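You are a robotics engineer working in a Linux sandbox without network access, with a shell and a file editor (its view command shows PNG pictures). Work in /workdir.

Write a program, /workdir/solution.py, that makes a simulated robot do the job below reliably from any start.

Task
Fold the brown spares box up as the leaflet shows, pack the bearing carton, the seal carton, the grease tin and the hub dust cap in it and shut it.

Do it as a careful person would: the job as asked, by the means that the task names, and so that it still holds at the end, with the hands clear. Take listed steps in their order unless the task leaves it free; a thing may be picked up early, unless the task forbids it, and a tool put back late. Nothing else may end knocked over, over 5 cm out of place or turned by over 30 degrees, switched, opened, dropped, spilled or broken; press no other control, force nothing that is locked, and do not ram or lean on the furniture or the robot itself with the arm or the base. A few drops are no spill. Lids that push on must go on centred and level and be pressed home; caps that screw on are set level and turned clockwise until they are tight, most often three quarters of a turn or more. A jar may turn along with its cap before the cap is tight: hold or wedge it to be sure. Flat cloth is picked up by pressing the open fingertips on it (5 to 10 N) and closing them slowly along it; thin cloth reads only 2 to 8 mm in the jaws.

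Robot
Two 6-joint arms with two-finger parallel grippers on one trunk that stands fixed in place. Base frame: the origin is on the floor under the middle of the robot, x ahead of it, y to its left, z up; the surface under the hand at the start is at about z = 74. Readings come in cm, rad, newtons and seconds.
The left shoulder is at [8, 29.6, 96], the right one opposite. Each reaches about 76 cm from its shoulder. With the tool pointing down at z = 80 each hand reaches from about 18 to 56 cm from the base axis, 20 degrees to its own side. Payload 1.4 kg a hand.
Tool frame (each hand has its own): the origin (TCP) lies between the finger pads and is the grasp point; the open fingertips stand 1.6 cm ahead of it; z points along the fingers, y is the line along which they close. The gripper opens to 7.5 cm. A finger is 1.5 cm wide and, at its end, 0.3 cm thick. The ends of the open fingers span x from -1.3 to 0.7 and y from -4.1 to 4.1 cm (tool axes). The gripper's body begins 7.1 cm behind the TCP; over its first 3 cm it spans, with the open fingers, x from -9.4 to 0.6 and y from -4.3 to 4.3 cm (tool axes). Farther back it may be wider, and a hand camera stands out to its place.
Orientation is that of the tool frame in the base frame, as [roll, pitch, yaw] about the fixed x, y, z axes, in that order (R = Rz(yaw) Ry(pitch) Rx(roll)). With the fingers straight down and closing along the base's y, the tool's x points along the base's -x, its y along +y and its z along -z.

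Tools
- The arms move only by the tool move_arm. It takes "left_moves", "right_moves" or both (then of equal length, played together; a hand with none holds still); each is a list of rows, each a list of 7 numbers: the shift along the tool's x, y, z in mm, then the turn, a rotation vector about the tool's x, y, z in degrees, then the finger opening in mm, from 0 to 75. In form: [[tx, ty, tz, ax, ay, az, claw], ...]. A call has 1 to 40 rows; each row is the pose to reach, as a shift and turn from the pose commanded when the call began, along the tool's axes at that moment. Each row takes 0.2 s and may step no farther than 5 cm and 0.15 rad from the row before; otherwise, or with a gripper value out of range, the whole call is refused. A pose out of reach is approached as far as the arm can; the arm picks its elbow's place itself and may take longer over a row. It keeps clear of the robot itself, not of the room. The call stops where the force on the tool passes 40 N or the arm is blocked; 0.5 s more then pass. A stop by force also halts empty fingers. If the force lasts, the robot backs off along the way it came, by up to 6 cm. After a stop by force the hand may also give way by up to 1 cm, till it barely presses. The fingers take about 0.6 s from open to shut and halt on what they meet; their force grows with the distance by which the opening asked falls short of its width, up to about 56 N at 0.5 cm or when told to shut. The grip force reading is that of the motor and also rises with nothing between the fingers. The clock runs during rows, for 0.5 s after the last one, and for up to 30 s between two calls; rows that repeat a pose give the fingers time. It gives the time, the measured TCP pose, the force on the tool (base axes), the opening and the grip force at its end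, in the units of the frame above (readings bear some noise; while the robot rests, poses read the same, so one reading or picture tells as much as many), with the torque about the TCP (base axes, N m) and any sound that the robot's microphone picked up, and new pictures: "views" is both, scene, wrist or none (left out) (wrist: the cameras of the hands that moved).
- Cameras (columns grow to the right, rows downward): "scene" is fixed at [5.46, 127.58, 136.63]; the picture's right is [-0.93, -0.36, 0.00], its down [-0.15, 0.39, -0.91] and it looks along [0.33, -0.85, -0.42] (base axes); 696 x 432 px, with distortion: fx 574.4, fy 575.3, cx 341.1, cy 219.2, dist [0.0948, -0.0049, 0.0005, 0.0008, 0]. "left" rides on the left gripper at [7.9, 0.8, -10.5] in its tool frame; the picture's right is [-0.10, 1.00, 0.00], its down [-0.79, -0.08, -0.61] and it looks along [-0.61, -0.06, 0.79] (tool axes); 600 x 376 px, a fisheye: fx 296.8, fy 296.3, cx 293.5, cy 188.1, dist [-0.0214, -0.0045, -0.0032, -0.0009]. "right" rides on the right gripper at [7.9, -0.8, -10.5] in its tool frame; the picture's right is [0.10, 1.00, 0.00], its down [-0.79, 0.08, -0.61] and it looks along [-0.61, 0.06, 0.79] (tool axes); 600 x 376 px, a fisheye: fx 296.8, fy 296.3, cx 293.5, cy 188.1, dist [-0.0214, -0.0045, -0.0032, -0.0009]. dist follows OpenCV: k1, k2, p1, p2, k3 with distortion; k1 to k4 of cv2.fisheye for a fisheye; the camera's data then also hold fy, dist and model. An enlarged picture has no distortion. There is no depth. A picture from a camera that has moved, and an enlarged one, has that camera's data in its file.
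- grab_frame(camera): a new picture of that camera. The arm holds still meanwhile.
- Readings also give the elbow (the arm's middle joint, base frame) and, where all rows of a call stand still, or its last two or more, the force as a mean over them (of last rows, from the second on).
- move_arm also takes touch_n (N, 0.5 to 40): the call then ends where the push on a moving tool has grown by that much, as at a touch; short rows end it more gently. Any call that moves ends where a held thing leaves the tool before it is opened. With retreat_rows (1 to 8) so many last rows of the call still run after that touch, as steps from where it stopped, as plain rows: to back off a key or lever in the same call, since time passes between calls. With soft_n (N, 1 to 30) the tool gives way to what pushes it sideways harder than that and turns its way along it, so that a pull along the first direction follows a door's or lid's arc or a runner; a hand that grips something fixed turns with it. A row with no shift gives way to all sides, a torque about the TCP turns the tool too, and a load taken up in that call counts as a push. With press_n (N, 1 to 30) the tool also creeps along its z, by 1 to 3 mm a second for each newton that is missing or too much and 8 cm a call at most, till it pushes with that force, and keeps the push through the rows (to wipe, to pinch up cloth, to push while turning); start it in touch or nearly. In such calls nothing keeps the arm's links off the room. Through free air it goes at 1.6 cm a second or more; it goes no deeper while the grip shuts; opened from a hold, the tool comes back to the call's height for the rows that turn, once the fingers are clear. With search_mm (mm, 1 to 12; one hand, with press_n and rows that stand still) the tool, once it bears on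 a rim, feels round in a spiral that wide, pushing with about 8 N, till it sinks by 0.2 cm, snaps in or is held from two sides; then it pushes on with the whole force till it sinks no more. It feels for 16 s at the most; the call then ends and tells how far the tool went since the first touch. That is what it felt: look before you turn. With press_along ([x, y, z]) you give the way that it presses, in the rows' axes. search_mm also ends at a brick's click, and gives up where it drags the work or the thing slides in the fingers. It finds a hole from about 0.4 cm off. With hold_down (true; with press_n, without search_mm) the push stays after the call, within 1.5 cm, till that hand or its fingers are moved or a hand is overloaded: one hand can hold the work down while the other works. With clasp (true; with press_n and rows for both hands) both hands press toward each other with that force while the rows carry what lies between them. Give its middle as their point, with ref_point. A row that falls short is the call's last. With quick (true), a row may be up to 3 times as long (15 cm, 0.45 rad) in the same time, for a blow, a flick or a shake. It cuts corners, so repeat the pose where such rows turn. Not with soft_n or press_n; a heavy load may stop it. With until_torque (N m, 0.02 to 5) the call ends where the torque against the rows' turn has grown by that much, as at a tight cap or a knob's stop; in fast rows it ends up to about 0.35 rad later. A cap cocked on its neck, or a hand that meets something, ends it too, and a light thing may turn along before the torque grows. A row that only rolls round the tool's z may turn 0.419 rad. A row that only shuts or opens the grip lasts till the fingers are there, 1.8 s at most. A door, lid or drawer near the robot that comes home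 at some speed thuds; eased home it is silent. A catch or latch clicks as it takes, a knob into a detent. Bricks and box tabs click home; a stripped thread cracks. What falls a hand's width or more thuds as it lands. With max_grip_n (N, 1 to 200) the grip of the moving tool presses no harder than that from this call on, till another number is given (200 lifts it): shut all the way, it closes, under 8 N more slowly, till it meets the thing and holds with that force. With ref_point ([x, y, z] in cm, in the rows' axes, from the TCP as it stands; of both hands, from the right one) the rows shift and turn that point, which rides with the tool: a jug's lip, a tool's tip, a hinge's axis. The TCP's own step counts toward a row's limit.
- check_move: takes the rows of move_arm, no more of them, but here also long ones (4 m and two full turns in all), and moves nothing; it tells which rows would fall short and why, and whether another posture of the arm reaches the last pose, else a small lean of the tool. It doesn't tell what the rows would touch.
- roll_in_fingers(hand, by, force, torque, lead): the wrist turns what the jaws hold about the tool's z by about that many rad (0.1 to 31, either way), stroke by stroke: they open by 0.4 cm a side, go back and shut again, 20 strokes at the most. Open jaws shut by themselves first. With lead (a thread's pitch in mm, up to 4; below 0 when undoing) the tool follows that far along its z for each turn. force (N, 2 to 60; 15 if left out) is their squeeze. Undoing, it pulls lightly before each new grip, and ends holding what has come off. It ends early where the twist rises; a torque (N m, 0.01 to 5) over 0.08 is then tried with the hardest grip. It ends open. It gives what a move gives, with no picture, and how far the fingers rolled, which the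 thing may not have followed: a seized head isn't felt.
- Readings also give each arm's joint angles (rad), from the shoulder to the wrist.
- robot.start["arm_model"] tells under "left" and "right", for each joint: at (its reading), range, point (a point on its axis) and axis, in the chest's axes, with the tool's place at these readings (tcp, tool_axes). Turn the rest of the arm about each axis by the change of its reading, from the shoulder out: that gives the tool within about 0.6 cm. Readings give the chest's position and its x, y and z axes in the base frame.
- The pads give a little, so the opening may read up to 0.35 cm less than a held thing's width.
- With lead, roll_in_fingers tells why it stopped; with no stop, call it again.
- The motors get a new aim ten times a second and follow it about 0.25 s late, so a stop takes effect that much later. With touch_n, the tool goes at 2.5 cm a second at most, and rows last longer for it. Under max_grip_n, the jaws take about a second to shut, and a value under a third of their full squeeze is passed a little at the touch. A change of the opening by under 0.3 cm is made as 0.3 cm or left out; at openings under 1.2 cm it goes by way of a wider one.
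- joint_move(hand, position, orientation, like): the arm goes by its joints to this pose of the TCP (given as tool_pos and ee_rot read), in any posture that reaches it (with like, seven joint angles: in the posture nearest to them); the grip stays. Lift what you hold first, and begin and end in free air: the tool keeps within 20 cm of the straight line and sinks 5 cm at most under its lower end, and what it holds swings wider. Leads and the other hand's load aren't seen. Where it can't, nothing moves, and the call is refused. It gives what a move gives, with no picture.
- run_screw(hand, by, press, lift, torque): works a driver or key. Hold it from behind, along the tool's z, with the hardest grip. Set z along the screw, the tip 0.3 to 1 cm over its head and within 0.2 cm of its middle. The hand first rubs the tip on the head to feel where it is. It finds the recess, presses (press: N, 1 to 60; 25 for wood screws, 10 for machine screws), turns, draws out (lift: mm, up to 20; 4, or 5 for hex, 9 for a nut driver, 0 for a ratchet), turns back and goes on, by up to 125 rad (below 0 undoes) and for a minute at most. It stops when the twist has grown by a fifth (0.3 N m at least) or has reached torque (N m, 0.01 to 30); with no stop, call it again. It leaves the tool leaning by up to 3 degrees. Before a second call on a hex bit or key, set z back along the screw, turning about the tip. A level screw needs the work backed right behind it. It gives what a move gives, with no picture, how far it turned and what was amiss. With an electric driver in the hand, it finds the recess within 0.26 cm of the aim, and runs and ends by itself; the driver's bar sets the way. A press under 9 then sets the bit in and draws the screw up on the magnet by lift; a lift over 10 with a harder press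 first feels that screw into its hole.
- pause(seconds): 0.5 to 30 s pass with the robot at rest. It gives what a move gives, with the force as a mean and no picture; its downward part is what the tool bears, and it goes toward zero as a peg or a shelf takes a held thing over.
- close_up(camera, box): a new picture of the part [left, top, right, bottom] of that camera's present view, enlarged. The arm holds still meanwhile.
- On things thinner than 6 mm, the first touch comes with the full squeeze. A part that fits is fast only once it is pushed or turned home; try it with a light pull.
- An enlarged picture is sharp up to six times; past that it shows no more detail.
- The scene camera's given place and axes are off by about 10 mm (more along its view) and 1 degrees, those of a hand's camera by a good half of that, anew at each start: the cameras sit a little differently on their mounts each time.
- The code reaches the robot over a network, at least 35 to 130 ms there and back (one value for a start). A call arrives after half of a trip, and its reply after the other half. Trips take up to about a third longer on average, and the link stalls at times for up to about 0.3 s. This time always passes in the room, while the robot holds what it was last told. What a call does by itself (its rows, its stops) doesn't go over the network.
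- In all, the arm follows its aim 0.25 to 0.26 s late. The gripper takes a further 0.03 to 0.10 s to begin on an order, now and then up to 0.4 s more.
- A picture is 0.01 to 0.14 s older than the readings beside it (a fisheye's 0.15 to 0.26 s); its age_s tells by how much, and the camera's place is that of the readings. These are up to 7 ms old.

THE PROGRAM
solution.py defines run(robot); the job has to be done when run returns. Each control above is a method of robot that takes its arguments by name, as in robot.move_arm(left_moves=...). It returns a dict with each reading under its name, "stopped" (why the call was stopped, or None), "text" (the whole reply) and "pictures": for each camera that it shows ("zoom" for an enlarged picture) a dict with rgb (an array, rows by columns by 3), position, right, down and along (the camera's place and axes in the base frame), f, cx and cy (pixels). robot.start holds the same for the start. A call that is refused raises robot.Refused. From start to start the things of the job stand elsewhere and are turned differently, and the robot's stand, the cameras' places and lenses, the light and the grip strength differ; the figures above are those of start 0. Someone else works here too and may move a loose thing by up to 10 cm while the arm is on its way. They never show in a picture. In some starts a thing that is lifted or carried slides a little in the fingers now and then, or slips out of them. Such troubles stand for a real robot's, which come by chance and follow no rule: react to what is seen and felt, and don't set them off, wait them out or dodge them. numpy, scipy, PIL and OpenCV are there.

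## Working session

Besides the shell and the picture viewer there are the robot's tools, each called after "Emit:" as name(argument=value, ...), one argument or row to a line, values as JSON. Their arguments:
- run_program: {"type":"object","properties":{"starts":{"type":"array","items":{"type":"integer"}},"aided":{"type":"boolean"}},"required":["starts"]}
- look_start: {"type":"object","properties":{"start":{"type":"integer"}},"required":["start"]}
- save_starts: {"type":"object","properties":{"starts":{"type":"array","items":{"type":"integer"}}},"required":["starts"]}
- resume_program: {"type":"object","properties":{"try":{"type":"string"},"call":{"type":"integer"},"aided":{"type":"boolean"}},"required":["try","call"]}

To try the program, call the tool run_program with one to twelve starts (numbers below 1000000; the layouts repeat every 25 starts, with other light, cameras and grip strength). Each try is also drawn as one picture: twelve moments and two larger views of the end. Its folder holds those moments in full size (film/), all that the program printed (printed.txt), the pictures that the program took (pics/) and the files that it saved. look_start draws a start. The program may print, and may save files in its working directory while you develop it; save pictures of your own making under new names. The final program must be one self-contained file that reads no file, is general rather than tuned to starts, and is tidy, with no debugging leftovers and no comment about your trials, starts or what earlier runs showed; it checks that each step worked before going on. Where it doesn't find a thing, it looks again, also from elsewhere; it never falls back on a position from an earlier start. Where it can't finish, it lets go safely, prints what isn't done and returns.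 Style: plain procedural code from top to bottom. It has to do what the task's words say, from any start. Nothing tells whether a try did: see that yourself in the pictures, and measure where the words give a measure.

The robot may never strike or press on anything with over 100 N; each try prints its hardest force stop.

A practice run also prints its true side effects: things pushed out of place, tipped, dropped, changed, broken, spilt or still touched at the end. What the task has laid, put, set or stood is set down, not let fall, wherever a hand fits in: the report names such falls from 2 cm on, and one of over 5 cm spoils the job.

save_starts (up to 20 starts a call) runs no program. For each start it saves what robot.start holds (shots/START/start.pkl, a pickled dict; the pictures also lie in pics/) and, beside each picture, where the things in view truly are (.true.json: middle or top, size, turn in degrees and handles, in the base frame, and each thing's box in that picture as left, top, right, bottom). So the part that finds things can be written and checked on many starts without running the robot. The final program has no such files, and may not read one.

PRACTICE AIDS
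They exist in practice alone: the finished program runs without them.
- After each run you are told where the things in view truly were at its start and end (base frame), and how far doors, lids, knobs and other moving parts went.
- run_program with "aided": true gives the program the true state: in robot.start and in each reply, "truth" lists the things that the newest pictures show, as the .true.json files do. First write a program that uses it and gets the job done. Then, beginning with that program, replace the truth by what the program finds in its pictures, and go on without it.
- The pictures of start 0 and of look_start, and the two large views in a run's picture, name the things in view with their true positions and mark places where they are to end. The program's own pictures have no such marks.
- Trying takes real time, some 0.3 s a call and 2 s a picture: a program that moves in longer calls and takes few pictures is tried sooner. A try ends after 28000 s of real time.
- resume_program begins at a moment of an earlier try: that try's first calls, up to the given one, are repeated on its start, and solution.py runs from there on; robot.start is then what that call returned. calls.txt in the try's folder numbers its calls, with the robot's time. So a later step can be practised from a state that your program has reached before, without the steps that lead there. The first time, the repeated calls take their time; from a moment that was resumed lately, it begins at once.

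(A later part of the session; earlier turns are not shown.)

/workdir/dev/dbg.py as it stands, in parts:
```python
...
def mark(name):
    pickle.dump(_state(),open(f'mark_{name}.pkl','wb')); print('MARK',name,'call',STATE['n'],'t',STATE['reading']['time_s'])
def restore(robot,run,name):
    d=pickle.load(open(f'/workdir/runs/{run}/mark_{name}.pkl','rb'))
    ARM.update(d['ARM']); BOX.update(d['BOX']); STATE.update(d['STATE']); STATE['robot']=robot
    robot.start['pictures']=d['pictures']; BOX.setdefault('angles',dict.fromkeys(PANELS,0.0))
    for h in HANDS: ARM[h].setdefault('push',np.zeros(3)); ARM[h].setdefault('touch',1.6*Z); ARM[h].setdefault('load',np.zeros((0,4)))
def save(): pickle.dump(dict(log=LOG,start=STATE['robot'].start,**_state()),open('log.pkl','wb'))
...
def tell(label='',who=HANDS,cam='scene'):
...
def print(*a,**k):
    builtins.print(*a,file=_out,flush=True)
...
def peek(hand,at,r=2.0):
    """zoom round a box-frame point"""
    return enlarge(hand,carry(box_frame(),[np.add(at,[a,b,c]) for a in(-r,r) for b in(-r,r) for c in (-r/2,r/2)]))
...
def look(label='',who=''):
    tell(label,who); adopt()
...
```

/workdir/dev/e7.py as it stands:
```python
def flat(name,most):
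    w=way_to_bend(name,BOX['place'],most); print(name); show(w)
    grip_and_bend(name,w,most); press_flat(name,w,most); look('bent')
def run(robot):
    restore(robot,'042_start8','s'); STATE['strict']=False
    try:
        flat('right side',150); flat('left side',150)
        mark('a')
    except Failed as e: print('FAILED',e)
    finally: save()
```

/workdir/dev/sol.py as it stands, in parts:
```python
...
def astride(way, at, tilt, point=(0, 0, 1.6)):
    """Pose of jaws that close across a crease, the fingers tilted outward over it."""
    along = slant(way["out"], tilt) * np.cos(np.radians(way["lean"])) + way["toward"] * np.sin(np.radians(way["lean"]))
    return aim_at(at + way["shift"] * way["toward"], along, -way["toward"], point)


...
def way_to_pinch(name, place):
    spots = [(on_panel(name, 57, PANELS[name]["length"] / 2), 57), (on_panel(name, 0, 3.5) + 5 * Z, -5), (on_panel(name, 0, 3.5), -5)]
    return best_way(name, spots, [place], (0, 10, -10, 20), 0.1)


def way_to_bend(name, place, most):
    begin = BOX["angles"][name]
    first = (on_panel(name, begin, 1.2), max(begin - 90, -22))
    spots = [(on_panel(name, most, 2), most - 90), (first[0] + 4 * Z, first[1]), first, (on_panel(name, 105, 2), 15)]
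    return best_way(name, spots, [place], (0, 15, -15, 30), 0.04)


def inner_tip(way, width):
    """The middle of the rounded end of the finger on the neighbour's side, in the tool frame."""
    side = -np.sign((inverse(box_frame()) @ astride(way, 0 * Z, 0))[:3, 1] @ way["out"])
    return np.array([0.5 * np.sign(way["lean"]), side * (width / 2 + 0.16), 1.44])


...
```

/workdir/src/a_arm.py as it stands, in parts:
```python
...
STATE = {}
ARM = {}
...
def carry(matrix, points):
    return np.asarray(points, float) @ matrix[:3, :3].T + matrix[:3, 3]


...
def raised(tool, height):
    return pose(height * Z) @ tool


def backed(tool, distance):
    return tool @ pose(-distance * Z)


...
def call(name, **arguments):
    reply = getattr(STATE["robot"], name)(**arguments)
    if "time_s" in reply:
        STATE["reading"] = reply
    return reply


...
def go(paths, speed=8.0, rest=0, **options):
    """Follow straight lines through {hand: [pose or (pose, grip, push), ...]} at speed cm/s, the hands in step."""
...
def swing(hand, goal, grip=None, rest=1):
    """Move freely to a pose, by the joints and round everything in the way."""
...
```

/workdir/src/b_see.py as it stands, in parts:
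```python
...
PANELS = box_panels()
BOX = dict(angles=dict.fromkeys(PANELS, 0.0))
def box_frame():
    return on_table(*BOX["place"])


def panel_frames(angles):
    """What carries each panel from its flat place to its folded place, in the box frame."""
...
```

Emit:
resume_program(
  try="048_start8",
  call=327,
  aided=true,
)

```text
start 8: the program ran to its end; ended at 893 s after 141 calls; force stops 0; side effects: kit box flap is still touched; picture: runs/054_start8/film.png
truly, at the start (base frame, cm): brown spares box middle [44.7, 5.0, 74.1], turned 176.0 degrees; bearing carton middle [57.9, 33.8, 75.0], turned -130.0 degrees; brown spares box inside top [44.7, 4.8, 74.3], turned 176.0 degrees; seal carton middle [35.3, 32.0, 74.9], turned -110.0 degrees; grease tin middle [41.4, -41.4, 75.1], turned 3.0 degrees; hub dust cap middle [50.4, -45.9, 75.1], turned -155.0 degrees; brown spares box right back ear middle [32.5, -5.9, 74.1], turned to 0.0 degrees (shut 90.0, open 0.0); brown spares box right lid wing middle [32.7, -17.7, 74.1], turned to 0.0 degrees (shut 90.0, open 0.0); brown spares box back wall middle [43.8, -6.8, 74.1], turned to -0.0 degrees (shut 90.0, open 0.0); brown spares box lid middle [43.0, -18.1, 74.1], turned to 0.0 degrees (shut 90.0, open 0.0); brown spares box right side middle [33.4, 5.8, 74.1], turned to 0.0 degrees (shut 90.0, open 0.0); brown spares box lid flap middle [42.2, -28.9, 74.1], turned to 0.0 degrees (shut 90.0, open 0.0); brown spares box left lid wing middle [53.2, -19.2, 74.1], turned to 0.0 degrees (shut 90.0, open 0.0); brown spares box left back ear middle [55.1, -7.6, 74.1], turned to 0.0 degrees (shut 90.0, open 0.0); brown spares box right front ear middle [34.3, 17.5, 74.1], turned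 to -0.0 degrees (shut 90.0, open 0.0); brown spares box left side middle [56.0, 4.1, 74.1], turned to 0.0 degrees (shut 90.0, open 0.0)
truly, at the end (base frame, cm): brown spares box middle [38.6, 2.3, 74.1], turned -158.0 degrees; brown spares box inside top [38.6, 2.1, 74.3], turned -158.0 degrees; grease tin middle [42.8, 1.0, 75.3], turned 44.0 degrees; hub dust cap middle [36.3, -2.4, 75.4], turned -112.0 degrees; brown spares box lid flap middle [35.5, 9.8, 87.0], turned to 22.6 degrees (shut 90.0, open 0.0); brown spares box wall top middle [35.2, 10.5, 79.5], turned to 80.9 degrees (shut 90.0, open 0.0); brown spares box inner wall middle [35.4, 10.1, 76.9], turned to 98.2 degrees (shut 90.0, open 0.0); brown spares box front wall middle [35.1, 10.8, 76.8], turned to 89.5 degrees (shut 90.0, open 0.0); brown spares box lid middle [39.2, 0.6, 83.1], turned to 69.7 degrees (shut 90.0, open 0.0); brown spares box back wall middle [42.1, -6.4, 76.8], turned to 84.9 degrees (shut 90.0, open 0.0); brown spares box left lid wing middle [46.4, 4.8, 81.4], turned to 88.2 degrees (shut 90.0, open 0.0); brown spares box right lid wing middle [31.2, -1.4, 81.4], turned to 89.7 degrees (shut 90.0, open 0.0); brown spares box right back ear middle [36.6, -8.1, 76.8], turned to 89.2 degrees (shut 90.0, open 0.0); brown spares box left back ear middle [47.2, -3.8, 76.8], turned to 89.2 degrees (shut 90.0, open 0.0); brown spares box left side middle [46.6, 5.6, 76.8], turned to 89.1 degrees (shut 90.0, open 0.0); brown spares box right side middle [30.5, -1.0, 76.8], turned to 89.1 degrees (shut 90.0, open 0.0)
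truly, parts that move: brown spares box right back ear turns from 90 (shut) to 0 (open) degrees: 0 at the start, 0 to 90 on the way, 89.2 at the end; brown spares box right lid wing turns from 90 (shut) to 0 (open) degrees: 0 at the start, 0 to 90.4 on the way, 89.7 at the end; brown spares box back wall turns from 90 (shut) to 0 (open) degrees: -0 at the start, -1 to 90.5 on the way, 84.9 at the end; brown spares box lid turns from 90 (shut) to 0 (open) degrees: 0 at the start, -0.2 to 91.2 on the way, 69.7 at the end; brown spares box right side turns from 90 (shut) to 0 (open) degrees: 0 at the start, 0 to 89.2 on the way, 89.1 at the end; brown spares box lid flap turns from 90 (shut) to 0 (open) degrees: 0 at the start, -13.6 to 99.7 on the way, 22.6 at the end; brown spares box left lid wing turns from 90 (shut) to 0 (open) degrees: 0 at the start, 0 to 89.3 on the way, 88.2 at the end; brown spares box left back ear turns from 90 (shut) to 0 (open) degrees: 0 at the start, 0 to 90 on the way, 89.2 at the end
```

```bash
cd /workdir; W=230 dev/o | sed -n '/MARK r/,$p' | sed -E 's/ (Rw|Lw|F|R|L)=(8[89]|9[01])//g'
```

```text
MARK r call 384 t 725.7
[387] rest: box 38.4,2.4,-158 flap=51 lid=22 top=81 RBe=81 B=24 |
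[391] took: box 38.4,2.4,-158 flap=51 lid=22 top=81 RBe=81 B=24 LBe=81 | l tip(-30.26 -21.42 0.37) rot(-0 0 -1) F(-1 1 -6) o5.39 g20
[396] down: box 38.4,2.4,-158 top=81 LBe=81 B=24 RBe=81 flap=51 lid=22 | l tip(-3.25 -4.21 0.48) rot(-1 0 -1) F(-0 1 -6) o5.37 g19
[402] took: box 38.4,2.4,-158 top=81 flap=51 lid=22 RBe=81 LBe=81 B=24 | l tip(-8.62 -29.13 0.09) rot(-1 -0 0) F(-0 0 -6) o5.56 g17
[407] down: box 38.4,2.4,-158 top=81 RBe=81 B=24 LBe=81 flap=51 lid=22 | l tip(3.54 -4.31 0.39) rot(-1 0 -1) F(0 0 -5) o5.56 g18
[414] took: box 38.3,2.3,-158 flap=51 lid=22 B=24 RBe=81 top=81 LBe=81 | r tip(13.73 41.63 0.34) rot(-0 -0 -0) F(-1 0 -5) o4.95 g18
[419] down: box 38.3,2.3,-158 LBe=81 B=24 RBe=81 top=81 lid=21 flap=51 | r tip(-3.06 2.90 0.53) rot(0 -1 1) F(-1 -1 -7) o4.95 g18
[425] took: box 38.3,2.4,-158 flap=51 lid=21 top=81 B=24 RBe=81 LBe=81 | r tip(7.21 49.64 0.48) rot(-0 0 -0) F(0 1 -4) o4.9 g20
[430] down: box 38.3,2.4,-158 RBe=81 B=24 LBe=81 top=81 lid=21 flap=51 | r tip(3.96 3.45 0.47) rot(0 -1 0) F(-0 -1 -6) o4.9 g20
[435] rest: box 38.3,2.5,-158 flap=51 lid=21 top=81 RBe=81 B=24 LBe=81 |
MARK a call 435 t 837.0
[440] y14: box 38.2,2.6,-158 top=81 lid=33 B=54 RBe=86 LBe=86 flap=50 | l tip(-0.37 -9.76 3.45) rot(-1 0 -1) F(-1 8 -3) o0.0 g5 r tip(-0.10 13.27 8.29) rot(-1 -1 1) F(-1 -1 -1) o0.0 g0
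[442] y9.5: box 38.3,2.6,-158 top=81 lid=36 B=82 RBe=89 LBe=89 flap=50 | l tip(-0.54 -9.68 3.49) rot(-1 1 -0) F(-0 9 -3) o0.0 g5 r tip(0.18 8.72 8.78) rot(-2 -1 1) F(-2 -3 -2) o0.0 g0
[444] y6: box 38.3,2.6,-158 top=81 lid=53 B=90 RBe=90 LBe=90 flap=50 | l tip(-0.59 -9.66 3.49) rot(-1 1 -0) F(-0 9 -3) o0.0 g5 r tip(-0.03 5.62 8.81) rot(-2 -0 1) F(-2 -4 -2) o0.0 g0
[446] y4.1: box 38.4,2.6,-158 top=81 lid=60 B=90 flap=50 RBe=90 LBe=90 | l tip(-0.52 -9.70 3.38) rot(-1 0 -0) F(-0 7 -3) o0.0 g5 r tip(-0.36 3.79 9.10) rot(-2 0 1) F(-0 -3 -3) o0.0 g0
[448] fork: box 38.5,2.3,-158 flap=50 lid=84 B=87 LBe=89 RBe=89 | l tip(-0.57 -9.65 3.34) rot(-1 1 -0) F(-0 7 -3) o0.0 g6 r tip(-1.42 5.64 8.72) rot(-4 3 2) F(1 1 -5) o6.95 g0
MARK b call 448 t 857.3
[450] above: box 38.5,2.3,-158 lid=82 B=87 LBe=89 RBe=89 flap=45 top=81 | l tip(-0.04 -6.65 16.25) rot(-1 0 -1) F(0 -1 4) o4.0 g0 r tip(-1.46 5.73 8.80) rot(-4 3 2) F(-0 1 -5) o6.95 g0
[452] e27 f52: box 38.5,2.3,-158 flap=45 lid=83 B=87 top=81 LBe=89 RBe=89 | l tip(-0.14 -7.30 11.56) rot(-1 0 -1) F(-0 0 5) o4.0 g0 r tip(-1.47 5.73 8.76) rot(-4 3 2) F(-0 2 -5) o6.95 g0
[454] e25 f78: box 38.6,2.3,-158 flap=45 lid=83 top=81 B=87 LBe=89 RBe=89 | l tip(-0.64 -6.63 10.69) rot(0 1 -0) F(0 1 1) o3.71 g0 r tip(-1.48 5.79 8.76) rot(-4 3 2) F(0 0 -5) o6.95 g0
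[456] e21 f100: box 38.6,2.3,-158 flap=45 top=81 lid=85 B=87 LBe=89 RBe=89 | l tip(-0.67 -5.87 10.13) rot(1 2 -1) F(-0 2 1) o3.4 g0 r tip(-1.44 5.71 8.73) rot(-4 3 2) F(0 -1 -4) o6.97 g0
[458] e19 f110: box 38.6,2.3,-158 flap=45 top=81 lid=86 B=87 LBe=89 RBe=89 | l tip(-0.80 -5.81 9.95) rot(2 2 -2) F(-0 4 1) o3.09 g0 r tip(-1.43 5.73 8.73) rot(-4 3 2) F(0 -1 -4) o6.97 g0
[460] e12 f108: box 38.6,2.3,-158 top=81 flap=38 lid=89 B=87 LBe=90 RBe=90 | l tip(-0.52 -6.49 8.20) rot(2 2 -2) F(-1 4 1) o3.09 g0 r tip(-1.41 5.69 8.64) rot(-4 3 2) F(0 -0 -4) o6.97 g0
MARK c call 460 t 872.7
[462] turned: box 38.6,2.3,-158 flap=39 top=81 lid=89 B=87 LBe=89 RBe=89 | l tip(-0.14 -8.97 7.26) rot(-1 0 -1) F(1 1 -3) o3.71 g0 r tip(-1.47 5.73 8.56) rot(-4 3 2) F(-0 2 -5) o6.95 g0
[464] pressed: box 38.6,2.3,-158 flap=2 top=81 lid=91 B=87 LBe=89 RBe=89 | l tip(-0.29 -8.93 5.90) rot(-0 0 -1) F(1 1 -15) o3.67 g0 r tip(-1.48 5.82 8.45) rot(-4 3 2) F(0 2 -5) o6.95 g0
MARK d call 464 t 879.7
[466] free: box 38.6,2.3,-158 flap=22 top=81 lid=70 B=85 RBe=89 LBe=89 |
[468] later: box 38.6,2.3,-158 flap=23 top=81 lid=70 B=85 RBe=89 LBe=89 |
```

```bash
cd /workdir
cat > dev/e14.py <<'E'
def shut_lid():
    F=box_frame()[:3,:3]; fwd=-F[:,1]
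    wb=dict(out=Y,toward=-X,lean=25,shift=0); wf=dict(out=Y,toward=-X,lean=0,shift=0)
    def behind(y,z,tilt,width=0,push=0): return astride(wb,np.array([0,y,z]),tilt,inner_tip(wb,width)),10*width,push*fwd
    def backing(y,tilt,push=0): return astride(wb,np.array([0,y,3.4]),tilt,inner_tip(wb,7.3)*[1,-1,1]),73,push*fwd
    def fork(e,f,push=0,a=1.5,b=3.0,up=0):
        fr=panel_frames({**BOX['angles'],'back wall':90,'lid':90-e,'lid flap':f})
        U,L=carry(fr['lid'],[0,31.75-a,-0.16]),carry(fr['lid flap'],[0,31.75+b,-0.16]); v=U-L; w=np.linalg.norm(v)-0.32
        return raised(astride(wf,L,np.degrees(np.arctan2(v[2],v[1])),inner_tip(wf,w)),up),10*w,push*F@fr['lid flap'][:3,2]
    stop=astride(wf,np.array([0,-9.6,3.5]),55)
    ARM['left']['touch']=ARM['right']['touch']=1.6*Z
    swing('left',raised(backed(stop,4),5),0); swing('right',behind(33,11,-52)[0],0)
    go({'left':[backed(stop,3),stop],'right':[behind(28,7.5,-66),behind(19,7.5,-70)]})
    go({'left':[(stop,0,0*Z),(stop,0,-1.5*fwd)],'right':[behind(14,8.5,-68,0,2),behind(9.2,10,-68,0,2)]},speed=6,rest=1); tell('up')
    go({'right':[backing(12,-68,1)]},speed=6,rest=1); tell('open')
    go({'right':[backing(9.6,-66,2)]},speed=4,rest=1); tell('in')
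    go({'right':[backing(9.5,-44,2)]},speed=4,rest=1); tell('fork'); peek('scene',(0,0,6),16)
    mark('b')
    go({'left':[(backed(stop,6),40,0*Z),(raised(backed(stop,6),11),40),fork(36,50,up=3)]}); tell('above')
    for e,f,p in ((27,52,0),(25,78,2.5),(21,100,5),(19,110,6),(12,108,5)):
        go({'left':[fork(e,f,p)],'right':[backing(9.5,-44,1+0.6*p)]},speed=4,rest=1); tell(f'e{e} f{f}')
        if f>=100: peek('scene',(0,-8,7),7)
    mark('c')
    def top(z,tilt,w,down): return astride(wf,np.array([0,-6.5,z]),tilt,inner_tip(wf,w)*[1,-1,1]),10*w,-down*Z
    go({'left':[top(8.9,20,3.6,1)],'right':[backing(9.5,-44,1)]},speed=4,rest=1); tell('turned')
    go({'left':[top(7,0,3.6,3),top(5.8,0,3.6,8)]},speed=4,rest=3); tell('pressed')
    mark('d')
    go({'left':[top(6,0,3.6,0),top(22,0,3.6,0)],'right':[behind(7,10,-44,7.3),behind(14,17,-44,7.3)]}); look('free')
    call('pause',seconds=10); look('later'); peek('scene',(0,0,6),16)
def run(robot):
    restore(robot,'054_start8','a'); STATE['strict']=False
    try:
        shut_lid()
    except Failed as e: print('FAILED',e)
    finally: save()
E
dev/dry dev/e14.py
```

```text
dry end t 881
```

Emit:
resume_program(
  try="054_start8",
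  call=435,
  aided=true,
)

```text
start 8: the program ran to its end; ended at 894 s after 36 calls; force stops 0; side effects: none; picture: runs/055_start8/film.png
truly, at the start (base frame, cm): brown spares box middle [44.7, 5.0, 74.1], turned 176.0 degrees; bearing carton middle [57.9, 33.8, 75.0], turned -130.0 degrees; brown spares box inside top [44.7, 4.8, 74.3], turned 176.0 degrees; seal carton middle [35.3, 32.0, 74.9], turned -110.0 degrees; grease tin middle [41.4, -41.4, 75.1], turned 3.0 degrees; hub dust cap middle [50.4, -45.9, 75.1], turned -155.0 degrees; brown spares box right back ear middle [32.5, -5.9, 74.1], turned to 0.0 degrees (shut 90.0, open 0.0); brown spares box right lid wing middle [32.7, -17.7, 74.1], turned to 0.0 degrees (shut 90.0, open 0.0); brown spares box back wall middle [43.8, -6.8, 74.1], turned to -0.0 degrees (shut 90.0, open 0.0); brown spares box lid middle [43.0, -18.1, 74.1], turned to 0.0 degrees (shut 90.0, open 0.0); brown spares box right side middle [33.4, 5.8, 74.1], turned to 0.0 degrees (shut 90.0, open 0.0); brown spares box lid flap middle [42.2, -28.9, 74.1], turned to 0.0 degrees (shut 90.0, open 0.0); brown spares box left lid wing middle [53.2, -19.2, 74.1], turned to 0.0 degrees (shut 90.0, open 0.0); brown spares box left back ear middle [55.1, -7.6, 74.1], turned to 0.0 degrees (shut 90.0, open 0.0); brown spares box right front ear middle [34.3, 17.5, 74.1], turned to -0.0 degrees (shut 90.0, open 0.0); brown spares box left side middle [56.0, 4.1, 74.1], turned to 0.0 degrees (shut 90.0, open 0.0)
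truly, at the end (base frame, cm): brown spares box middle [38.2, 3.0, 74.1], turned -159.0 degrees; brown spares box inside top [38.3, 2.9, 74.3], turned -159.0 degrees; grease tin middle [42.5, 1.5, 75.3], turned 43.0 degrees; brown spares box back wall middle [41.5, -5.6, 76.8], turned to 88.0 degrees (shut 90.0, open 0.0); brown spares box left back ear middle [46.7, -3.2, 76.8], turned to 89.5 degrees (shut 90.0, open 0.0); brown spares box right back ear middle [36.0, -7.3, 76.8], turned to 89.5 degrees (shut 90.0, open 0.0); brown spares box wall top middle [35.0, 11.3, 79.5], turned to 80.7 degrees (shut 90.0, open 0.0); brown spares box lid middle [38.4, 2.4, 79.2], turned to 94.0 degrees (shut 90.0, open 0.0); brown spares box inner wall middle [35.2, 10.9, 76.9], turned to 98.5 degrees (shut 90.0, open 0.0); brown spares box front wall middle [34.9, 11.6, 76.8], turned to 89.5 degrees (shut 90.0, open 0.0); brown spares box lid flap middle [35.3, 10.5, 76.7], turned to 85.9 degrees (shut 90.0, open 0.0); brown spares box left lid wing middle [46.1, 5.6, 77.1], turned to 88.2 degrees (shut 90.0, open 0.0); brown spares box right lid wing middle [30.7, -0.3, 77.1], turned to 90.3 degrees (shut 90.0, open 0.0); brown spares box left side middle [46.3, 6.2, 76.8], turned to 89.6 degrees (shut 90.0, open 0.0); brown spares box right side middle [30.1, -0.1, 76.8], turned to 89.6 degrees (shut 90.0, open 0.0); box leaflet middle [79.1, -8.4, 87.3], turned -88.0 degrees
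truly, parts that move: brown spares box right back ear turns from 90 (shut) to 0 (open) degrees: 0 at the start, 0 to 91.3 on the way, 89.5 at the end; brown spares box right lid wing turns from 90 (shut) to 0 (open) degrees: 0 at the start, 0 to 90.4 on the way, 90.3 at the end; brown spares box back wall turns from 90 (shut) to 0 (open) degrees: -0 at the start, -1 to 90.5 on the way, 88 at the end; brown spares box lid turns from 90 (shut) to 0 (open) degrees: 0 at the start, -0.2 to 94 on the way, 94 at the end; brown spares box right side turns from 90 (shut) to 0 (open) degrees: 0 at the start, 0 to 89.6 on the way, 89.6 at the end; brown spares box lid flap turns from 90 (shut) to 0 (open) degrees: 0 at the start, -13.6 to 118.9 on the way, 85.9 at the end; brown spares box left lid wing turns from 90 (shut) to 0 (open) degrees: 0 at the start, 0 to 89.3 on the way, 88.2 at the end; brown spares box left back ear turns from 90 (shut) to 0 (open) degrees: 0 at the start, 0 to 91.3 on the way, 89.5 at the end
```

```bash
cd /workdir; W=230 dev/o | sed -E 's/ (Rw|Lw|F|R|L|RBe|LBe)=(8[89]|9[01])//g; s/ top=81//'; dev/z 3 440
```

```text
/workdir/runs/055_start8
[440] up: box 38.2,2.8,-159 lid=36 B=77 flap=50 | l tip(-0.38 -9.90 2.88) rot(-1 0 -0) F(-0 9 -3) o0.0 g6 r tip(-0.14 8.90 9.78) rot(-1 -1 1) F(-2 -3 -1) o0.0 g0
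[442] open: box 38.2,2.8,-159 B=74 lid=36 flap=50 | l tip(-0.41 -9.88 2.89) rot(-1 0 -0) F(-0 9 -3) o0.0 g6 r tip(-0.33 10.51 7.05) rot(-0 -0 0) F(1 1 1) o7.26 g0
[444] in: box 38.2,2.7,-159 B=90 lid=34 flap=50 | l tip(-0.43 -9.85 2.89) rot(-1 0 -0) F(-0 8 -3) o0.0 g5 r tip(-0.27 8.16 6.53) rot(-0 -0 -0) F(-1 -4 -1) o7.28 g0
[446] fork: box 38.1,2.7,-159 B=90 lid=60 flap=50 | l tip(-0.43 -9.85 2.88) rot(-1 0 -0) F(-0 8 -3) o0.0 g6 r tip(-0.43 6.82 6.17) rot(-1 -0 0) F(-1 -3 -3) o7.26 g0
MARK b call 447 t 857.1
[449] above: box 38.2,2.9,-159 B=90 flap=50 lid=60 | r tip(-0.57 6.74 6.21) rot(0 1 1) F(0 -2 -1) o7.26 g0
[451] e27 f52: box 38.2,2.9,-159 flap=50 B=90 lid=65 | l tip(-0.06 -7.54 11.81) rot(-1 -0 -1) F(-0 1 3) o4.05 g0 r tip(-0.58 6.68 6.24) rot(0 1 1) F(0 -1 -1) o7.28 g1
[453] e25 f78: box 38.2,2.9,-159 flap=74 B=90 lid=70 | l tip(-0.21 -7.57 10.34) rot(-2 -0 -1) F(-0 3 1) o3.76 g1 r tip(-0.60 6.67 6.25) rot(0 0 0) F(0 -2 -1) o7.28 g1
[455] e21 f100: box 38.2,2.9,-159 flap=103 B=88 lid=73 | l tip(-0.43 -6.90 9.40) rot(-1 0 -0) F(-0 6 0) o3.2 g2 r tip(-0.60 6.74 6.21) rot(1 0 0) F(0 -4 0) o7.29 g2
[458] e19 f110: box 38.2,3.0,-159 flap=119 B=86 lid=73 inn=98 | l tip(-0.56 -6.27 9.60) rot(1 1 -1) F(-1 6 0) o2.92 g1 r tip(-0.60 6.74 6.21) rot(1 0 0) F(0 -4 0) o7.29 g2
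[461] e12 f108: box 38.2,3.0,-159 flap=117 B=87 inn=98 lid=80 | l tip(-0.62 -6.95 7.49) rot(1 1 -1) F(-1 7 1) o2.92 g1 r tip(-0.59 6.66 6.21) rot(1 0 1) F(0 -3 0) o7.29 g2
MARK c call 462 t 872.9
[464] turned: box 38.2,3.0,-159 flap=93 B=88 inn=98 lid=82 | l tip(-0.48 -8.17 7.71) rot(1 1 -1) F(1 -0 -3) o3.6 g1 r tip(-0.60 6.67 6.20) rot(1 0 1) F(0 -1 0) o7.26 g0
[466] pressed: box 38.2,3.0,-159 inn=98 flap=87 B=89 lid=93 | l tip(-0.46 -8.76 4.96) rot(-0 1 -0) F(1 0 -11) o3.6 g0 r tip(-0.61 6.64 6.22) rot(1 0 1) F(0 -0 1) o7.26 g0
MARK d call 466 t 879.9
[468] free: box 38.2,3.0,-159 B=88 lid=94 inn=98 flap=86 |
[470] later: box 38.2,3.0,-159 B=88 lid=94 inn=98 flap=86 |
5 (548, 1320, 3)
```

View /tmp/a.png

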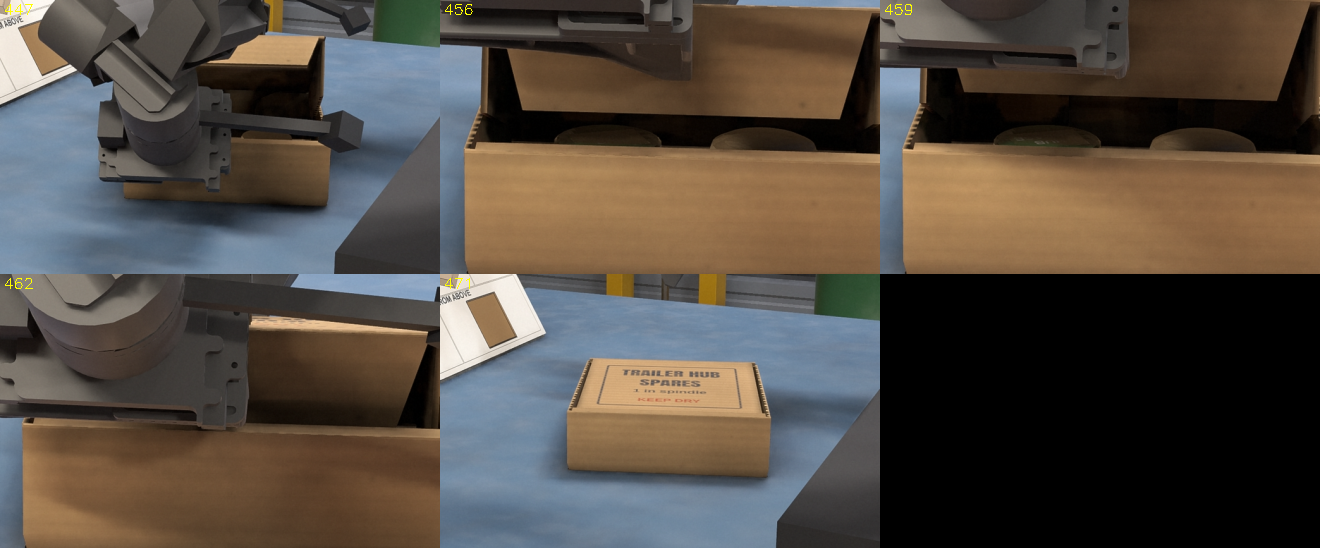

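```bash
cd /workdir
cat > /tmp/p3.py <<'E'
import json,glob,numpy as np,cv2
ims={n:[] for n in ('bearing carton','seal carton','grease tin','hub dust cap')}
for s in range(25):
    for f in sorted(glob.glob(f'/workdir/shots/{s}/pics/*.true.json')):
        if 'scene' in f: continue
        d=json.load(open(f)); d=d['things'] if isinstance(d,dict) else d
        im=cv2.imread(f.replace('.true.json','.png'))
        for x in d:
            if x['name'] in ims:
                b=[v for k,v in x.items() if 'box' in k][0]; c=((b[0]+b[2])//2,(b[1]+b[3])//2)
                ims[x['name']].append(cv2.resize(cv2.getRectSubPix(im,(76,76),(float(c[0]),float(c[1]))),(100,100),interpolation=cv2.INTER_CUBIC))
print({k:len(v) for k,v in ims.items()})
o=np.vstack([np.hstack(v[:13]) for v in ims.values()]+[np.hstack((v[13:]+v)[:13]) for k,v in ims.items() if k[0] in 'sh'])
cv2.imwrite('/tmp/a.png',o)
for s in range(0,25,3):
    j=json.load(open(f'/workdir/shots/{s}/pics/000_scene.json')); print(s,np.round(j['position']),end='; ')
E
python3 /tmp/p3.py
```

```text
Traceback (most recent call last):
  File "/tmp/p3.py", line 10, in <module>
    b=[v for k,v in x.items() if 'box' in k][0]; c=((b[0]+b[2])//2,(b[1]+b[3])//2)
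      ~~~~~~~~~~~~~~~~~~~~~~~~~~~~~~~~~~~~~~^^^
IndexError: list index out of range
```

View /tmp/a.png

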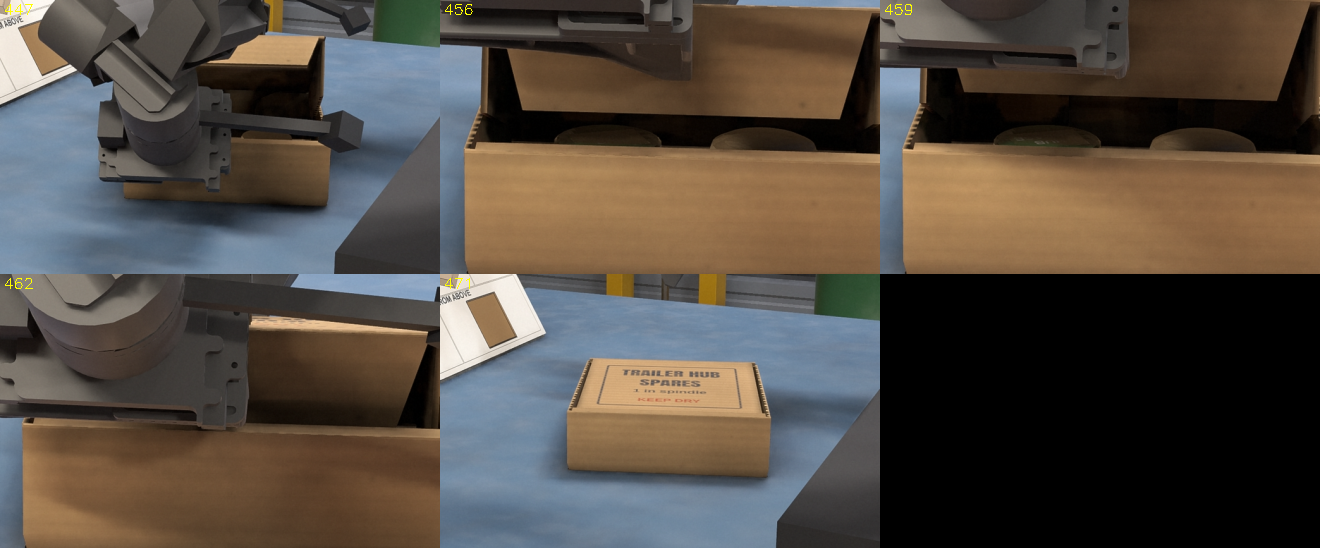

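```bash
cd /workdir; python3 - <<'E'
import json,glob
d=json.load(open('shots/0/pics/000_scene.true.json')); d=d['things'] if isinstance(d,dict) else d
for x in d:
    if 'spares box ' not in x['name']: print(x)
E
sed -i "s/b=\[v for k,v in x.items() if 'box' in k\]\[0\]/b=[v for k,v in x.items() if isinstance(v,list) and len(v)==4][0]/" /tmp/p3.py; python3 /tmp/p3.py
```

```text
{'name': 'brown spares box', 'centre': [43.2, 15.9, 74.1], 'size': [17.3, 18.3, 0.3], 'yaw': 174.0, 'tilt': 0, 'foot_top_z': [74.0, 74.3], 'box': [319, 229, 421, 279]}
{'name': 'bearing carton', 'centre': [41.0, 52.7, 75.0], 'size': [5.4, 5.4, 2.0], 'yaw': -101.0, 'tilt': 0, 'foot_top_z': [74.0, 76.0], 'box': [293, 325, 336, 360]}
{'name': 'seal carton', 'centre': [52.1, 57.4, 74.9], 'size': [5.6, 5.6, 1.8], 'yaw': -134.0, 'tilt': 0, 'foot_top_z': [74.0, 75.8], 'box': [225, 328, 266, 363]}
{'name': 'grease tin', 'centre': [68.9, -26.5, 75.1], 'size': [5.0, 5.0, 2.1], 'yaw': -9.0, 'tilt': 0, 'foot_top_z': [74.0, 76.1], 'box': [329, 169, 345, 181]}
{'name': 'hub dust cap', 'centre': [63.0, -16.4, 75.1], 'size': [5.0, 5.0, 2.2], 'yaw': 166.0, 'tilt': 0, 'foot_top_z': [74.0, 76.2], 'box': [333, 183, 352, 195]}Traceback (most recent call last):
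  File "/tmp/p3.py", line 10, in <module>
    b=[v for k,v in x.items() if isinstance(v,list) and len(v)==4][0]; c=((b[0]+b[2])//2,(b[1]+b[3])//2)
      ~~~~~~~~~~~~~~~~~~~~~~~~~~~~~~~~~~~~~~~~~~~~~~~~~~~~~~~~~~~~^^^
IndexError: list index out of range
```

```bash
cd /workdir; sed -i "s/if x\['name'\] in ims:/if x['name'] in ims and 'box' in x:/" /tmp/p3.py; python3 /tmp/p3.py
```

```text
{'bearing carton': 44, 'seal carton': 47, 'grease tin': 44, 'hub dust cap': 46}
0 [  5. 128. 137.]; 3 [  5.  88. 115.]; 6 [ 17.  80. 113.]; 9 [  8.  81. 116.]; 12 [ 26.  83. 115.]; 15 [  27. -142.  118.]; 18 [ -7. 112. 133.]; 21 [-18. 155. 141.]; 24 [ 31.  72. 124.]; 
```

View /tmp/a.png

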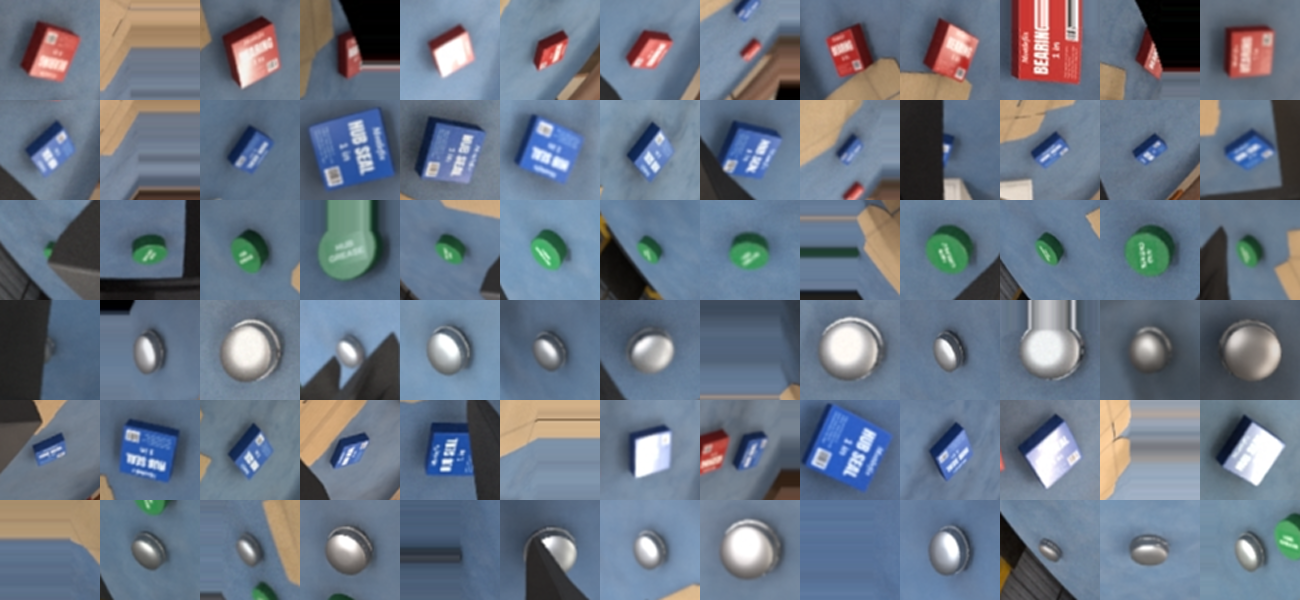

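```bash
cd /workdir; cat > /tmp/p4.py <<'E'
import sys,json,glob; sys.path.insert(0,'/workdir/dev')
from plan import *
for s in range(25):
    t={}
    for f in glob.glob(f'/workdir/shots/{s}/pics/*.true.json'):
        d=json.load(open(f)); d=d['things'] if isinstance(d,dict) else d
        for x in d: t[x['name']]=x
    b=t['brown spares box']; p=np.array([*b['centre'][:2],b['yaw']])
    if abs(p[2])<90: p=np.array([p[0],-p[1],180-p[2]])
    p[2]%=360; BOX['place']=p; o=f"{s:2d} {p.round()}"
    for n in ('right side','left side','right lid wing','left lid wing','lid flap'):
        BOX['angles']=dict.fromkeys(PANELS,0.0)
        w=way_to_pinch(n,p); BOX['angles'][n]=25; v=way_to_bend(n,p,115) if w['margin']>0 else dict(margin=-9,hand='-',lean=0)
        o+=f" | {w['hand'][0]}{w['lean']:3d} {max(w['margin'],-9):4.1f} {v['hand'][0]}{max(v['margin'],-9):4.1f}"
    print(o)
E
time python3 /tmp/p4.py
```

```text
 0 [ 43.  16. 174.] | l-10 -8.2 --9.0 | l-10  4.1 r-6.5 | r 20 -5.3 --9.0 | r 10  5.0 l-6.8 | r 20  1.1 r 6.0
 1 [ 42.  11. 153.] | r 20  3.1 l 4.9 | r 20  2.9 r-2.4 | r  0 -0.6 --9.0 | r  0  5.8 r 5.8 | r  0 -0.8 --9.0
 2 [ 50.  15. 164.] | r 10 -8.2 --9.0 | l  0 -6.5 --9.0 | r 20 -3.9 --9.0 | r 10  4.8 r-4.4 | r 20 -6.2 --9.0
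 3 [ 46.  10. 185.] | l-10 -9.0 --9.0 | l-10  1.2 r-6.9 | l 20 -9.0 --9.0 | l  0 -6.5 --9.0 | r 10  5.0 r 6.0
 4 [ 52.  14. 139.] | r  0 -6.5 --9.0 | l  0 -6.5 --9.0 | r  0  4.0 l 1.0 | r  0  6.0 r 5.4 | l 10  2.6 r 3.2
 5 [ 48.  -1. 193.] | l 20 -9.0 --9.0 | l  0 -6.5 --9.0 | l 10 -8.1 --9.0 | l  0 -6.5 --9.0 | r 10  5.0 r 5.2
 6 [ 47.  10. 174.] | r 20 -9.0 --9.0 | l  0 -6.5 --9.0 | r-10 -7.3 --9.0 | r 10  4.4 l-6.5 | r 20  4.0 r 6.0
 7 [ 52.  12. 174.] | r 20 -9.0 --9.0 | l  0 -6.5 --9.0 | l 20 -9.0 --9.0 | l  0 -6.5 --9.0 | r 20  2.6 r 5.4
 8 [ 45.   5. 176.] | r 20 -9.0 --9.0 | l  0 -6.5 --9.0 | r-10 -6.1 --9.0 | r  0  6.0 l-6.5 | r 10  5.0 r 6.0
 9 [ 51.   8. 164.] | r 20 -8.5 --9.0 | l  0 -6.5 --9.0 | r-10 -5.2 --9.0 | r 10  5.0 l-7.0 | r 20  1.2 r 6.0
10 [ 42.  -8. 161.] | r 20  0.6 r 3.7 | r 10  5.0 r 1.0 | r  0  1.4 r-2.8 | r-10  4.3 r 3.0 | r  0  5.5 r 5.2
11 [ 48.   4. 191.] | l-10 -9.0 --9.0 | l-10 -6.1 --9.0 | l 20 -8.5 --9.0 | l  0 -6.5 --9.0 | r 10  5.0 r 5.4
12 [ 48.  -1. 196.] | l 20 -8.9 --9.0 | l  0 -6.5 --9.0 | l 10 -7.5 --9.0 | l  0 -6.5 --9.0 | r 10  4.8 r 4.8
13 [ 38.  11. 212.] | l 10  4.0 l 1.2 | l  0  6.0 l 5.4 | l  0 -6.9 --9.0 | l  0 -6.5 --9.0 | r 10  4.8 r 4.8
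14 [ 49.   5. 197.] | l 20 -9.0 --9.0 | l-10 -3.2 --9.0 | l 20 -8.5 --9.0 | l  0 -6.5 --9.0 | r 20  4.0 r 4.8
15 [ 47.  -5. 152.] | r 20  1.7 r 5.4 | r 20  3.6 r-6.5 | r 10  1.8 r-0.9 | r  0  6.0 r 5.2 | r  0  4.3 r 5.2
16 [ 45.   6. 168.] | r 20 -8.9 --9.0 | l  0 -6.5 --9.0 | r-10 -1.0 --9.0 | r  0  6.0 r-1.1 | r 10  4.5 r 6.0
17 [ 49.  -6. 205.] | l 10 -7.5 --9.0 | l  0 -6.5 --9.0 | l  0 -7.5 --9.0 | l  0 -6.5 --9.0 | r 20 -4.9 --9.0
18 [ 43.   3. 204.] | l 20  3.6 l 5.0 | l 10  4.6 l 3.2 | l 10 -7.5 --9.0 | l  0 -6.5 --9.0 | r 10  4.8 r 4.8
19 [ 51.   7. 153.] | r 10 -7.5 --9.0 | l  0 -6.5 --9.0 | r 20  4.0 r 3.1 | r  0  6.0 r 4.8 | r 20 -2.3 --9.0
20 [ 50.  10. 191.] | l-10 -9.0 --9.0 | l  0 -6.5 --9.0 | l 20 -9.0 --9.0 | l  0 -6.5 --9.0 | r 20  4.0 r 5.4
21 [ 46.  13. 158.] | r 10 -7.5 --9.0 | l  0 -6.5 --9.0 | r 10  2.6 r 0.1 | r  0  6.0 r 4.8 | l 20 -1.3 --9.0
22 [ 41.  -0. 217.] | l 10  5.0 l 3.2 | l  0  5.3 l 5.0 | l  0 -6.5 --9.0 | l  0 -6.5 --9.0 | r 20  3.8 r-6.5
23 [ 50.   9. 183.] | r 20 -9.0 --9.0 | l  0 -6.5 --9.0 | l 20 -9.0 --9.0 | l  0 -6.5 --9.0 | r 20  4.0 r 5.5
24 [ 42.  -3. 140.] | r 10  5.0 r 4.8 | r  0  5.6 r 5.0 | r  0 -3.8 --9.0 | r  0  1.6 r 4.1 | r-10 -3.1 --9.0
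real	0m7.402s
user	0m7.011s
sys	0m0.224s
```

```bash
cd /workdir; cut -c1-215 runs/044*/out.txt | sed -E 's/ rot\([^)]*\)//g' | head -60; echo; cut -c1-200 runs/043*/out.txt | sed -E 's/ rot\([^)]*\)//g' | tail -9;  cat dev/e7.py | tail -7
```

```text
wall top
  way left [-1, 0, 0] 20 0 4.0
[169] t3: box 40.7,-2.9,133 inn=3 top=4 RFe=-16 LFe=-13 R=88 L=87 RBe=-16 | l tip(0.61 -13.76 0.06) F(-0 7 -26) o5.88 g14
[171] t11: box 40.6,-2.9,133 inn=8 top=6 RFe=-16 LFe=-13 R=88 L=87 RBe=-16 | l tip(0.62 -14.00 0.03) F(-0 6 -25) o5.51 g14
[173] t20: box 40.6,-2.9,133 inn=14 top=9 RFe=-16 LFe=-13 R=88 L=87 RBe=-16 | l tip(0.64 -14.22 0.00) F(0 5 -22) o5.27 g8
[175] t44: box 40.6,-2.9,133 inn=39 top=11 RFe=-16 LFe=-13 R=88 L=87 RBe=-16 | l tip(0.38 -14.35 -0.02) F(0 1 -18) o5.13 g2
[177] lifted: box 40.6,-2.9,133 inn=14 RFe=-16 LFe=-13 R=88 L=87 |
move {'hand': 'left', 'out': array([1., 0., 0.]), 'toward': array([0., 1., 0.]), 'lean': 0, 'shift': 0, 'margin': 6.0} (array([8.77092424, 0.        , 3.4477837 ]), -2.0999999999999943)
[181] moved: box 38.9,4.3,166 R=88 RBe=-16 RFe=-16 L=87 inn=14 LBe=-13 LFe=-13 | l tip(13.57 1.32 3.29) F(0 -2 -4) o0.2 g50
[183] E: box 38.9,4.3,166 R=88 RFe=-16 RBe=-16 L=87 inn=14 LFe=-13 LBe=-13 |
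  ear right back ear left 1 -16
  ear right back ear left -1 152
[191] most: box 38.9,4.3,166 RBe=151 R=87 L=87 RFe=-16 LBe=-13 | l tip(7.19 5.87 3.71) F(-0 1 1) o0.2 g50
[193] right back ear: box 38.9,4.3,166 RBe=80 R=87 LBe=-13 L=87 RFe=-16 |
  ear right front ear left 1 29
  ear right front ear left -1 152
[197] most: box 38.9,4.3,166 RFe=152 R=87 inn=14 RBe=80 | l tip(7.20 -5.85 3.64) F(-1 -0 1) o0.2 g50
[199] right front ear: box 38.9,4.3,166 RFe=80 R=87 inn=14 LFe=-13 |
  ear left front ear left 1 152
  ear left front ear left -1 20
[203] most: box 38.9,4.3,166 LFe=152 L=88 RFe=80 inn=14 | l tip(-6.91 -5.38 4.13) F(-1 1 -0) o0.2 g50
[205] left front ear: box 38.9,4.3,166 LFe=80 L=88 RFe=80 inn=14 |
  ear left back ear right 1 152
  ear left back ear right -1 -13
[214] most: box 38.9,4.3,166 LBe=152 L=87 LFe=80 inn=14 RFe=80 RBe=80 R=87 | r tip(-6.97 5.07 3.89) F(1 -1 1) o0.22 g50
[216] left back ear: box 38.9,4.3,166 LFe=80 inn=14 RFe=80 LBe=80 L=87 RBe=80 R=87 |
[219] rest: box 38.9,4.3,166 RFe=80 inn=14 R=87 LFe=80 |
MARK e call 219 t 434.6
[223] closed: box 38.8,4.1,166 inn=16 RFe=80 LFe=80 R=87 L=87 RBe=80 LBe=80 | l tip(0.07 -18.71 0.79) F(0 2 -6) o1.72 g18
[226] most: box 38.2,2.8,165 inn=112 top=4 RFe=80 LFe=80 R=87 L=87 RBe=80 LBe=80 | l tip(0.15 -11.74 3.70) F(-1 -4 -7) o0.2 g50
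[228] 100: box 39.0,4.7,167 inn=98 top=3 RFe=80 LFe=80 R=87 L=87 RBe=80 LBe=80 |
[232] held: box 39.0,4.7,166 inn=97 top=3 RBe=80 R=87 RFe=80 LFe=80 LBe=80 L=87 | r tip(1.76 3.05 -0.26) F(1 -2 -23) o0.0 g37
[234] F30: box 39.0,4.7,166 inn=80 top=4 F=18 RBe=80 R=87 RFe=80 LFe=80 LBe=80 L=87 | l tip(-0.16 -14.12 6.03) F(-0 1 9) o0.2 g50 r tip(1.78 3.06 -0.25) F(1 -2 -23) o0.0 g37
[236] F88: box 39.0,4.7,166 inn=23 top=-2 RBe=80 R=84 F=84 LBe=80 RFe=89 LFe=89 L=86 | l tip(-0.08 -8.70 10.00) F(0 4 2) o0.2 g50 r tip(1.77 3.06 -0.25) F(1 -2 -23) o0.0 g37
[238] let: box 39.0,4.7,166 RBe=80 inn=56 R=84 LBe=80 L=86 F=40 RFe=80 LFe=82 |
MARK a call 238 t 465.4
[240] p2: box 39.0,4.7,166 top=3 F=81 inn=70 RFe=88 RBe=80 LFe=88 R=82 LBe=80 L=86 | l tip(0.75 -10.31 4.95) F(-2 2 -1) o5.12 g0
[242] 160: box 39.0,4.7,166 top=5 F=90 inn=82 RFe=90 LFe=90 RBe=80 R=82 LBe=80 L=86 | l tip(0.43 -8.18 4.71) F(-1 3 -3) o4.33 g1
[244] 180: box 39.0,4.7,166 top=8 F=90 inn=103 RFe=91 LFe=90 RBe=80 R=82 LBe=80 L=86 | l tip(0.36 -8.26 4.07) F(0 1 -5) o3.76 g1
a move was cut short: stopped in row 4 (left hand): the held thing left the tool; the commanded pose is now the measured one
[246] 200: box 39.0,4.7,166 top=8 inn=112 F=90 RFe=90 LFe=90 RBe=80 R=83 LBe=80 L=86 | l tip(0.26 -8.18 4.30) F(0 0 0) o2.82 g2
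[248] 220: box 39.0,4.7,166 top=15 inn=120 F=90 RFe=90 LFe=90 RBe=80 R=84 LBe=80 L=86 | l tip(0.24 -8.47 4.19) F(-0 -0 -7) o2.11 g19
[250] 240: box 39.0,4.7,166 top=30 inn=120 F=90 RFe=90 LFe=90 RBe=80 R=86 LBe=80 L=86 | l tip(0.28 -8.60 4.01) F(0 -1 -6) o1.63 g31
[252] p5: box 39.0,4.7,166 top=26 inn=126 F=90 RFe=90 LFe=90 RBe=80 R=87 LBe=80 L=87 | l tip(0.24 -8.46 3.79) F(0 1 -4) o1.77 g8
MARK b call 252 t 481.0
[254] p6: box 39.0,4.7,166 top=29 inn=126 F=90 RFe=90 LFe=90 RBe=80 R=87 LBe=80 L=87 | l tip(0.25 -8.48 3.63) F(-0 1 -14) o1.73 g7
[257] pinch25: box 39.0,4.7,166 top=43 inn=124 F=90 RFe=90 LFe=90 RBe=80 R=87 LBe=80 L=87 | l tip(0.22 -8.66 3.40) F(-1 1 -11) o1.28 g22
[260] pinch+down: box 39.0,4.7,166 top=58 inn=121 F=90 RFe=90 LFe=90 RBe=80 R=88 LBe=80 L=88 | l tip(0.28 -8.91 3.02) F(-1 -0 -29) o0.82 g48
MARK c call 261 t 486.9
[263] open20: box 39.1,4.8,166 inn=117 F=90 top=49 LFe=90 RFe=90 RBe=80 R=88 LBe=80 L=88 | l tip(-0.30 -8.81 2.34) F(-0 -1 -5) o1.99 g2

[146] closed: box 43.6,-5.4,130 L=69 R=88 RBe=-16 RFe=-16 | r tip(-9.66 0.09 2.98) F(1 -1 -5) o0.26 g21
[149] most: box 43.2,-5.1,131 L=145 LBe=-16 LFe=-16 R=88 RBe=-16 RFe=-16 | r tip(-5.62 0.17 1.56) F(1 -2 -2) o0.27 g50
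[151] load: box 43.2,-4.7,131 L=148 LBe=-25 LFe=-25 R=88 RBe=-16 RFe=-16 | r tip(-5.79 0.37 2.42) F(5 -0 -12) o0.22 g50
[153] half: box 43.2,-4.7,131 L=147 LBe=-28 LFe=-28 R=88 RBe=-16 RFe=-16 | r tip(-5.79 0.34 1.92) F(5 1 -18) o1.45 g6
[155] up: box 43.0,-4.4,131 L=147 LBe=-28 LFe=-27 R=88 RBe=-16 RFe=-16 | r tip(-5.43 0.41 1.64) F(6 0 -16) o2.58 g4
[157] 22: box 43.0,-4.4,131 L=148 LBe=-28 LFe=-28 R=88 RBe=-16 RFe=-16 | r tip(-5.35 0.41 1.50) F(4 -1 -27) o2.57 g3
[159] 26: box 43.0,-4.4,131 L=149 LBe=-29 LFe=-29 R=88 RBe=-16 RFe=-16 | r tip(-5.33 0.74 1.14) F(4 -1 -30) o2.57 g4
[162] bent: box 40.5,-3.0,133 L=88 LFe=-13 LBe=-13 R=88 RFe=-16 RBe=-16 |
MARK a call 162 t 288.7
def run(robot):
    restore(robot,'042_start8','s'); STATE['strict']=False
    try:
        flat('right side',150); flat('left side',150)
        mark('a')
    except Failed as e: print('FAILED',e)
    finally: save()
```

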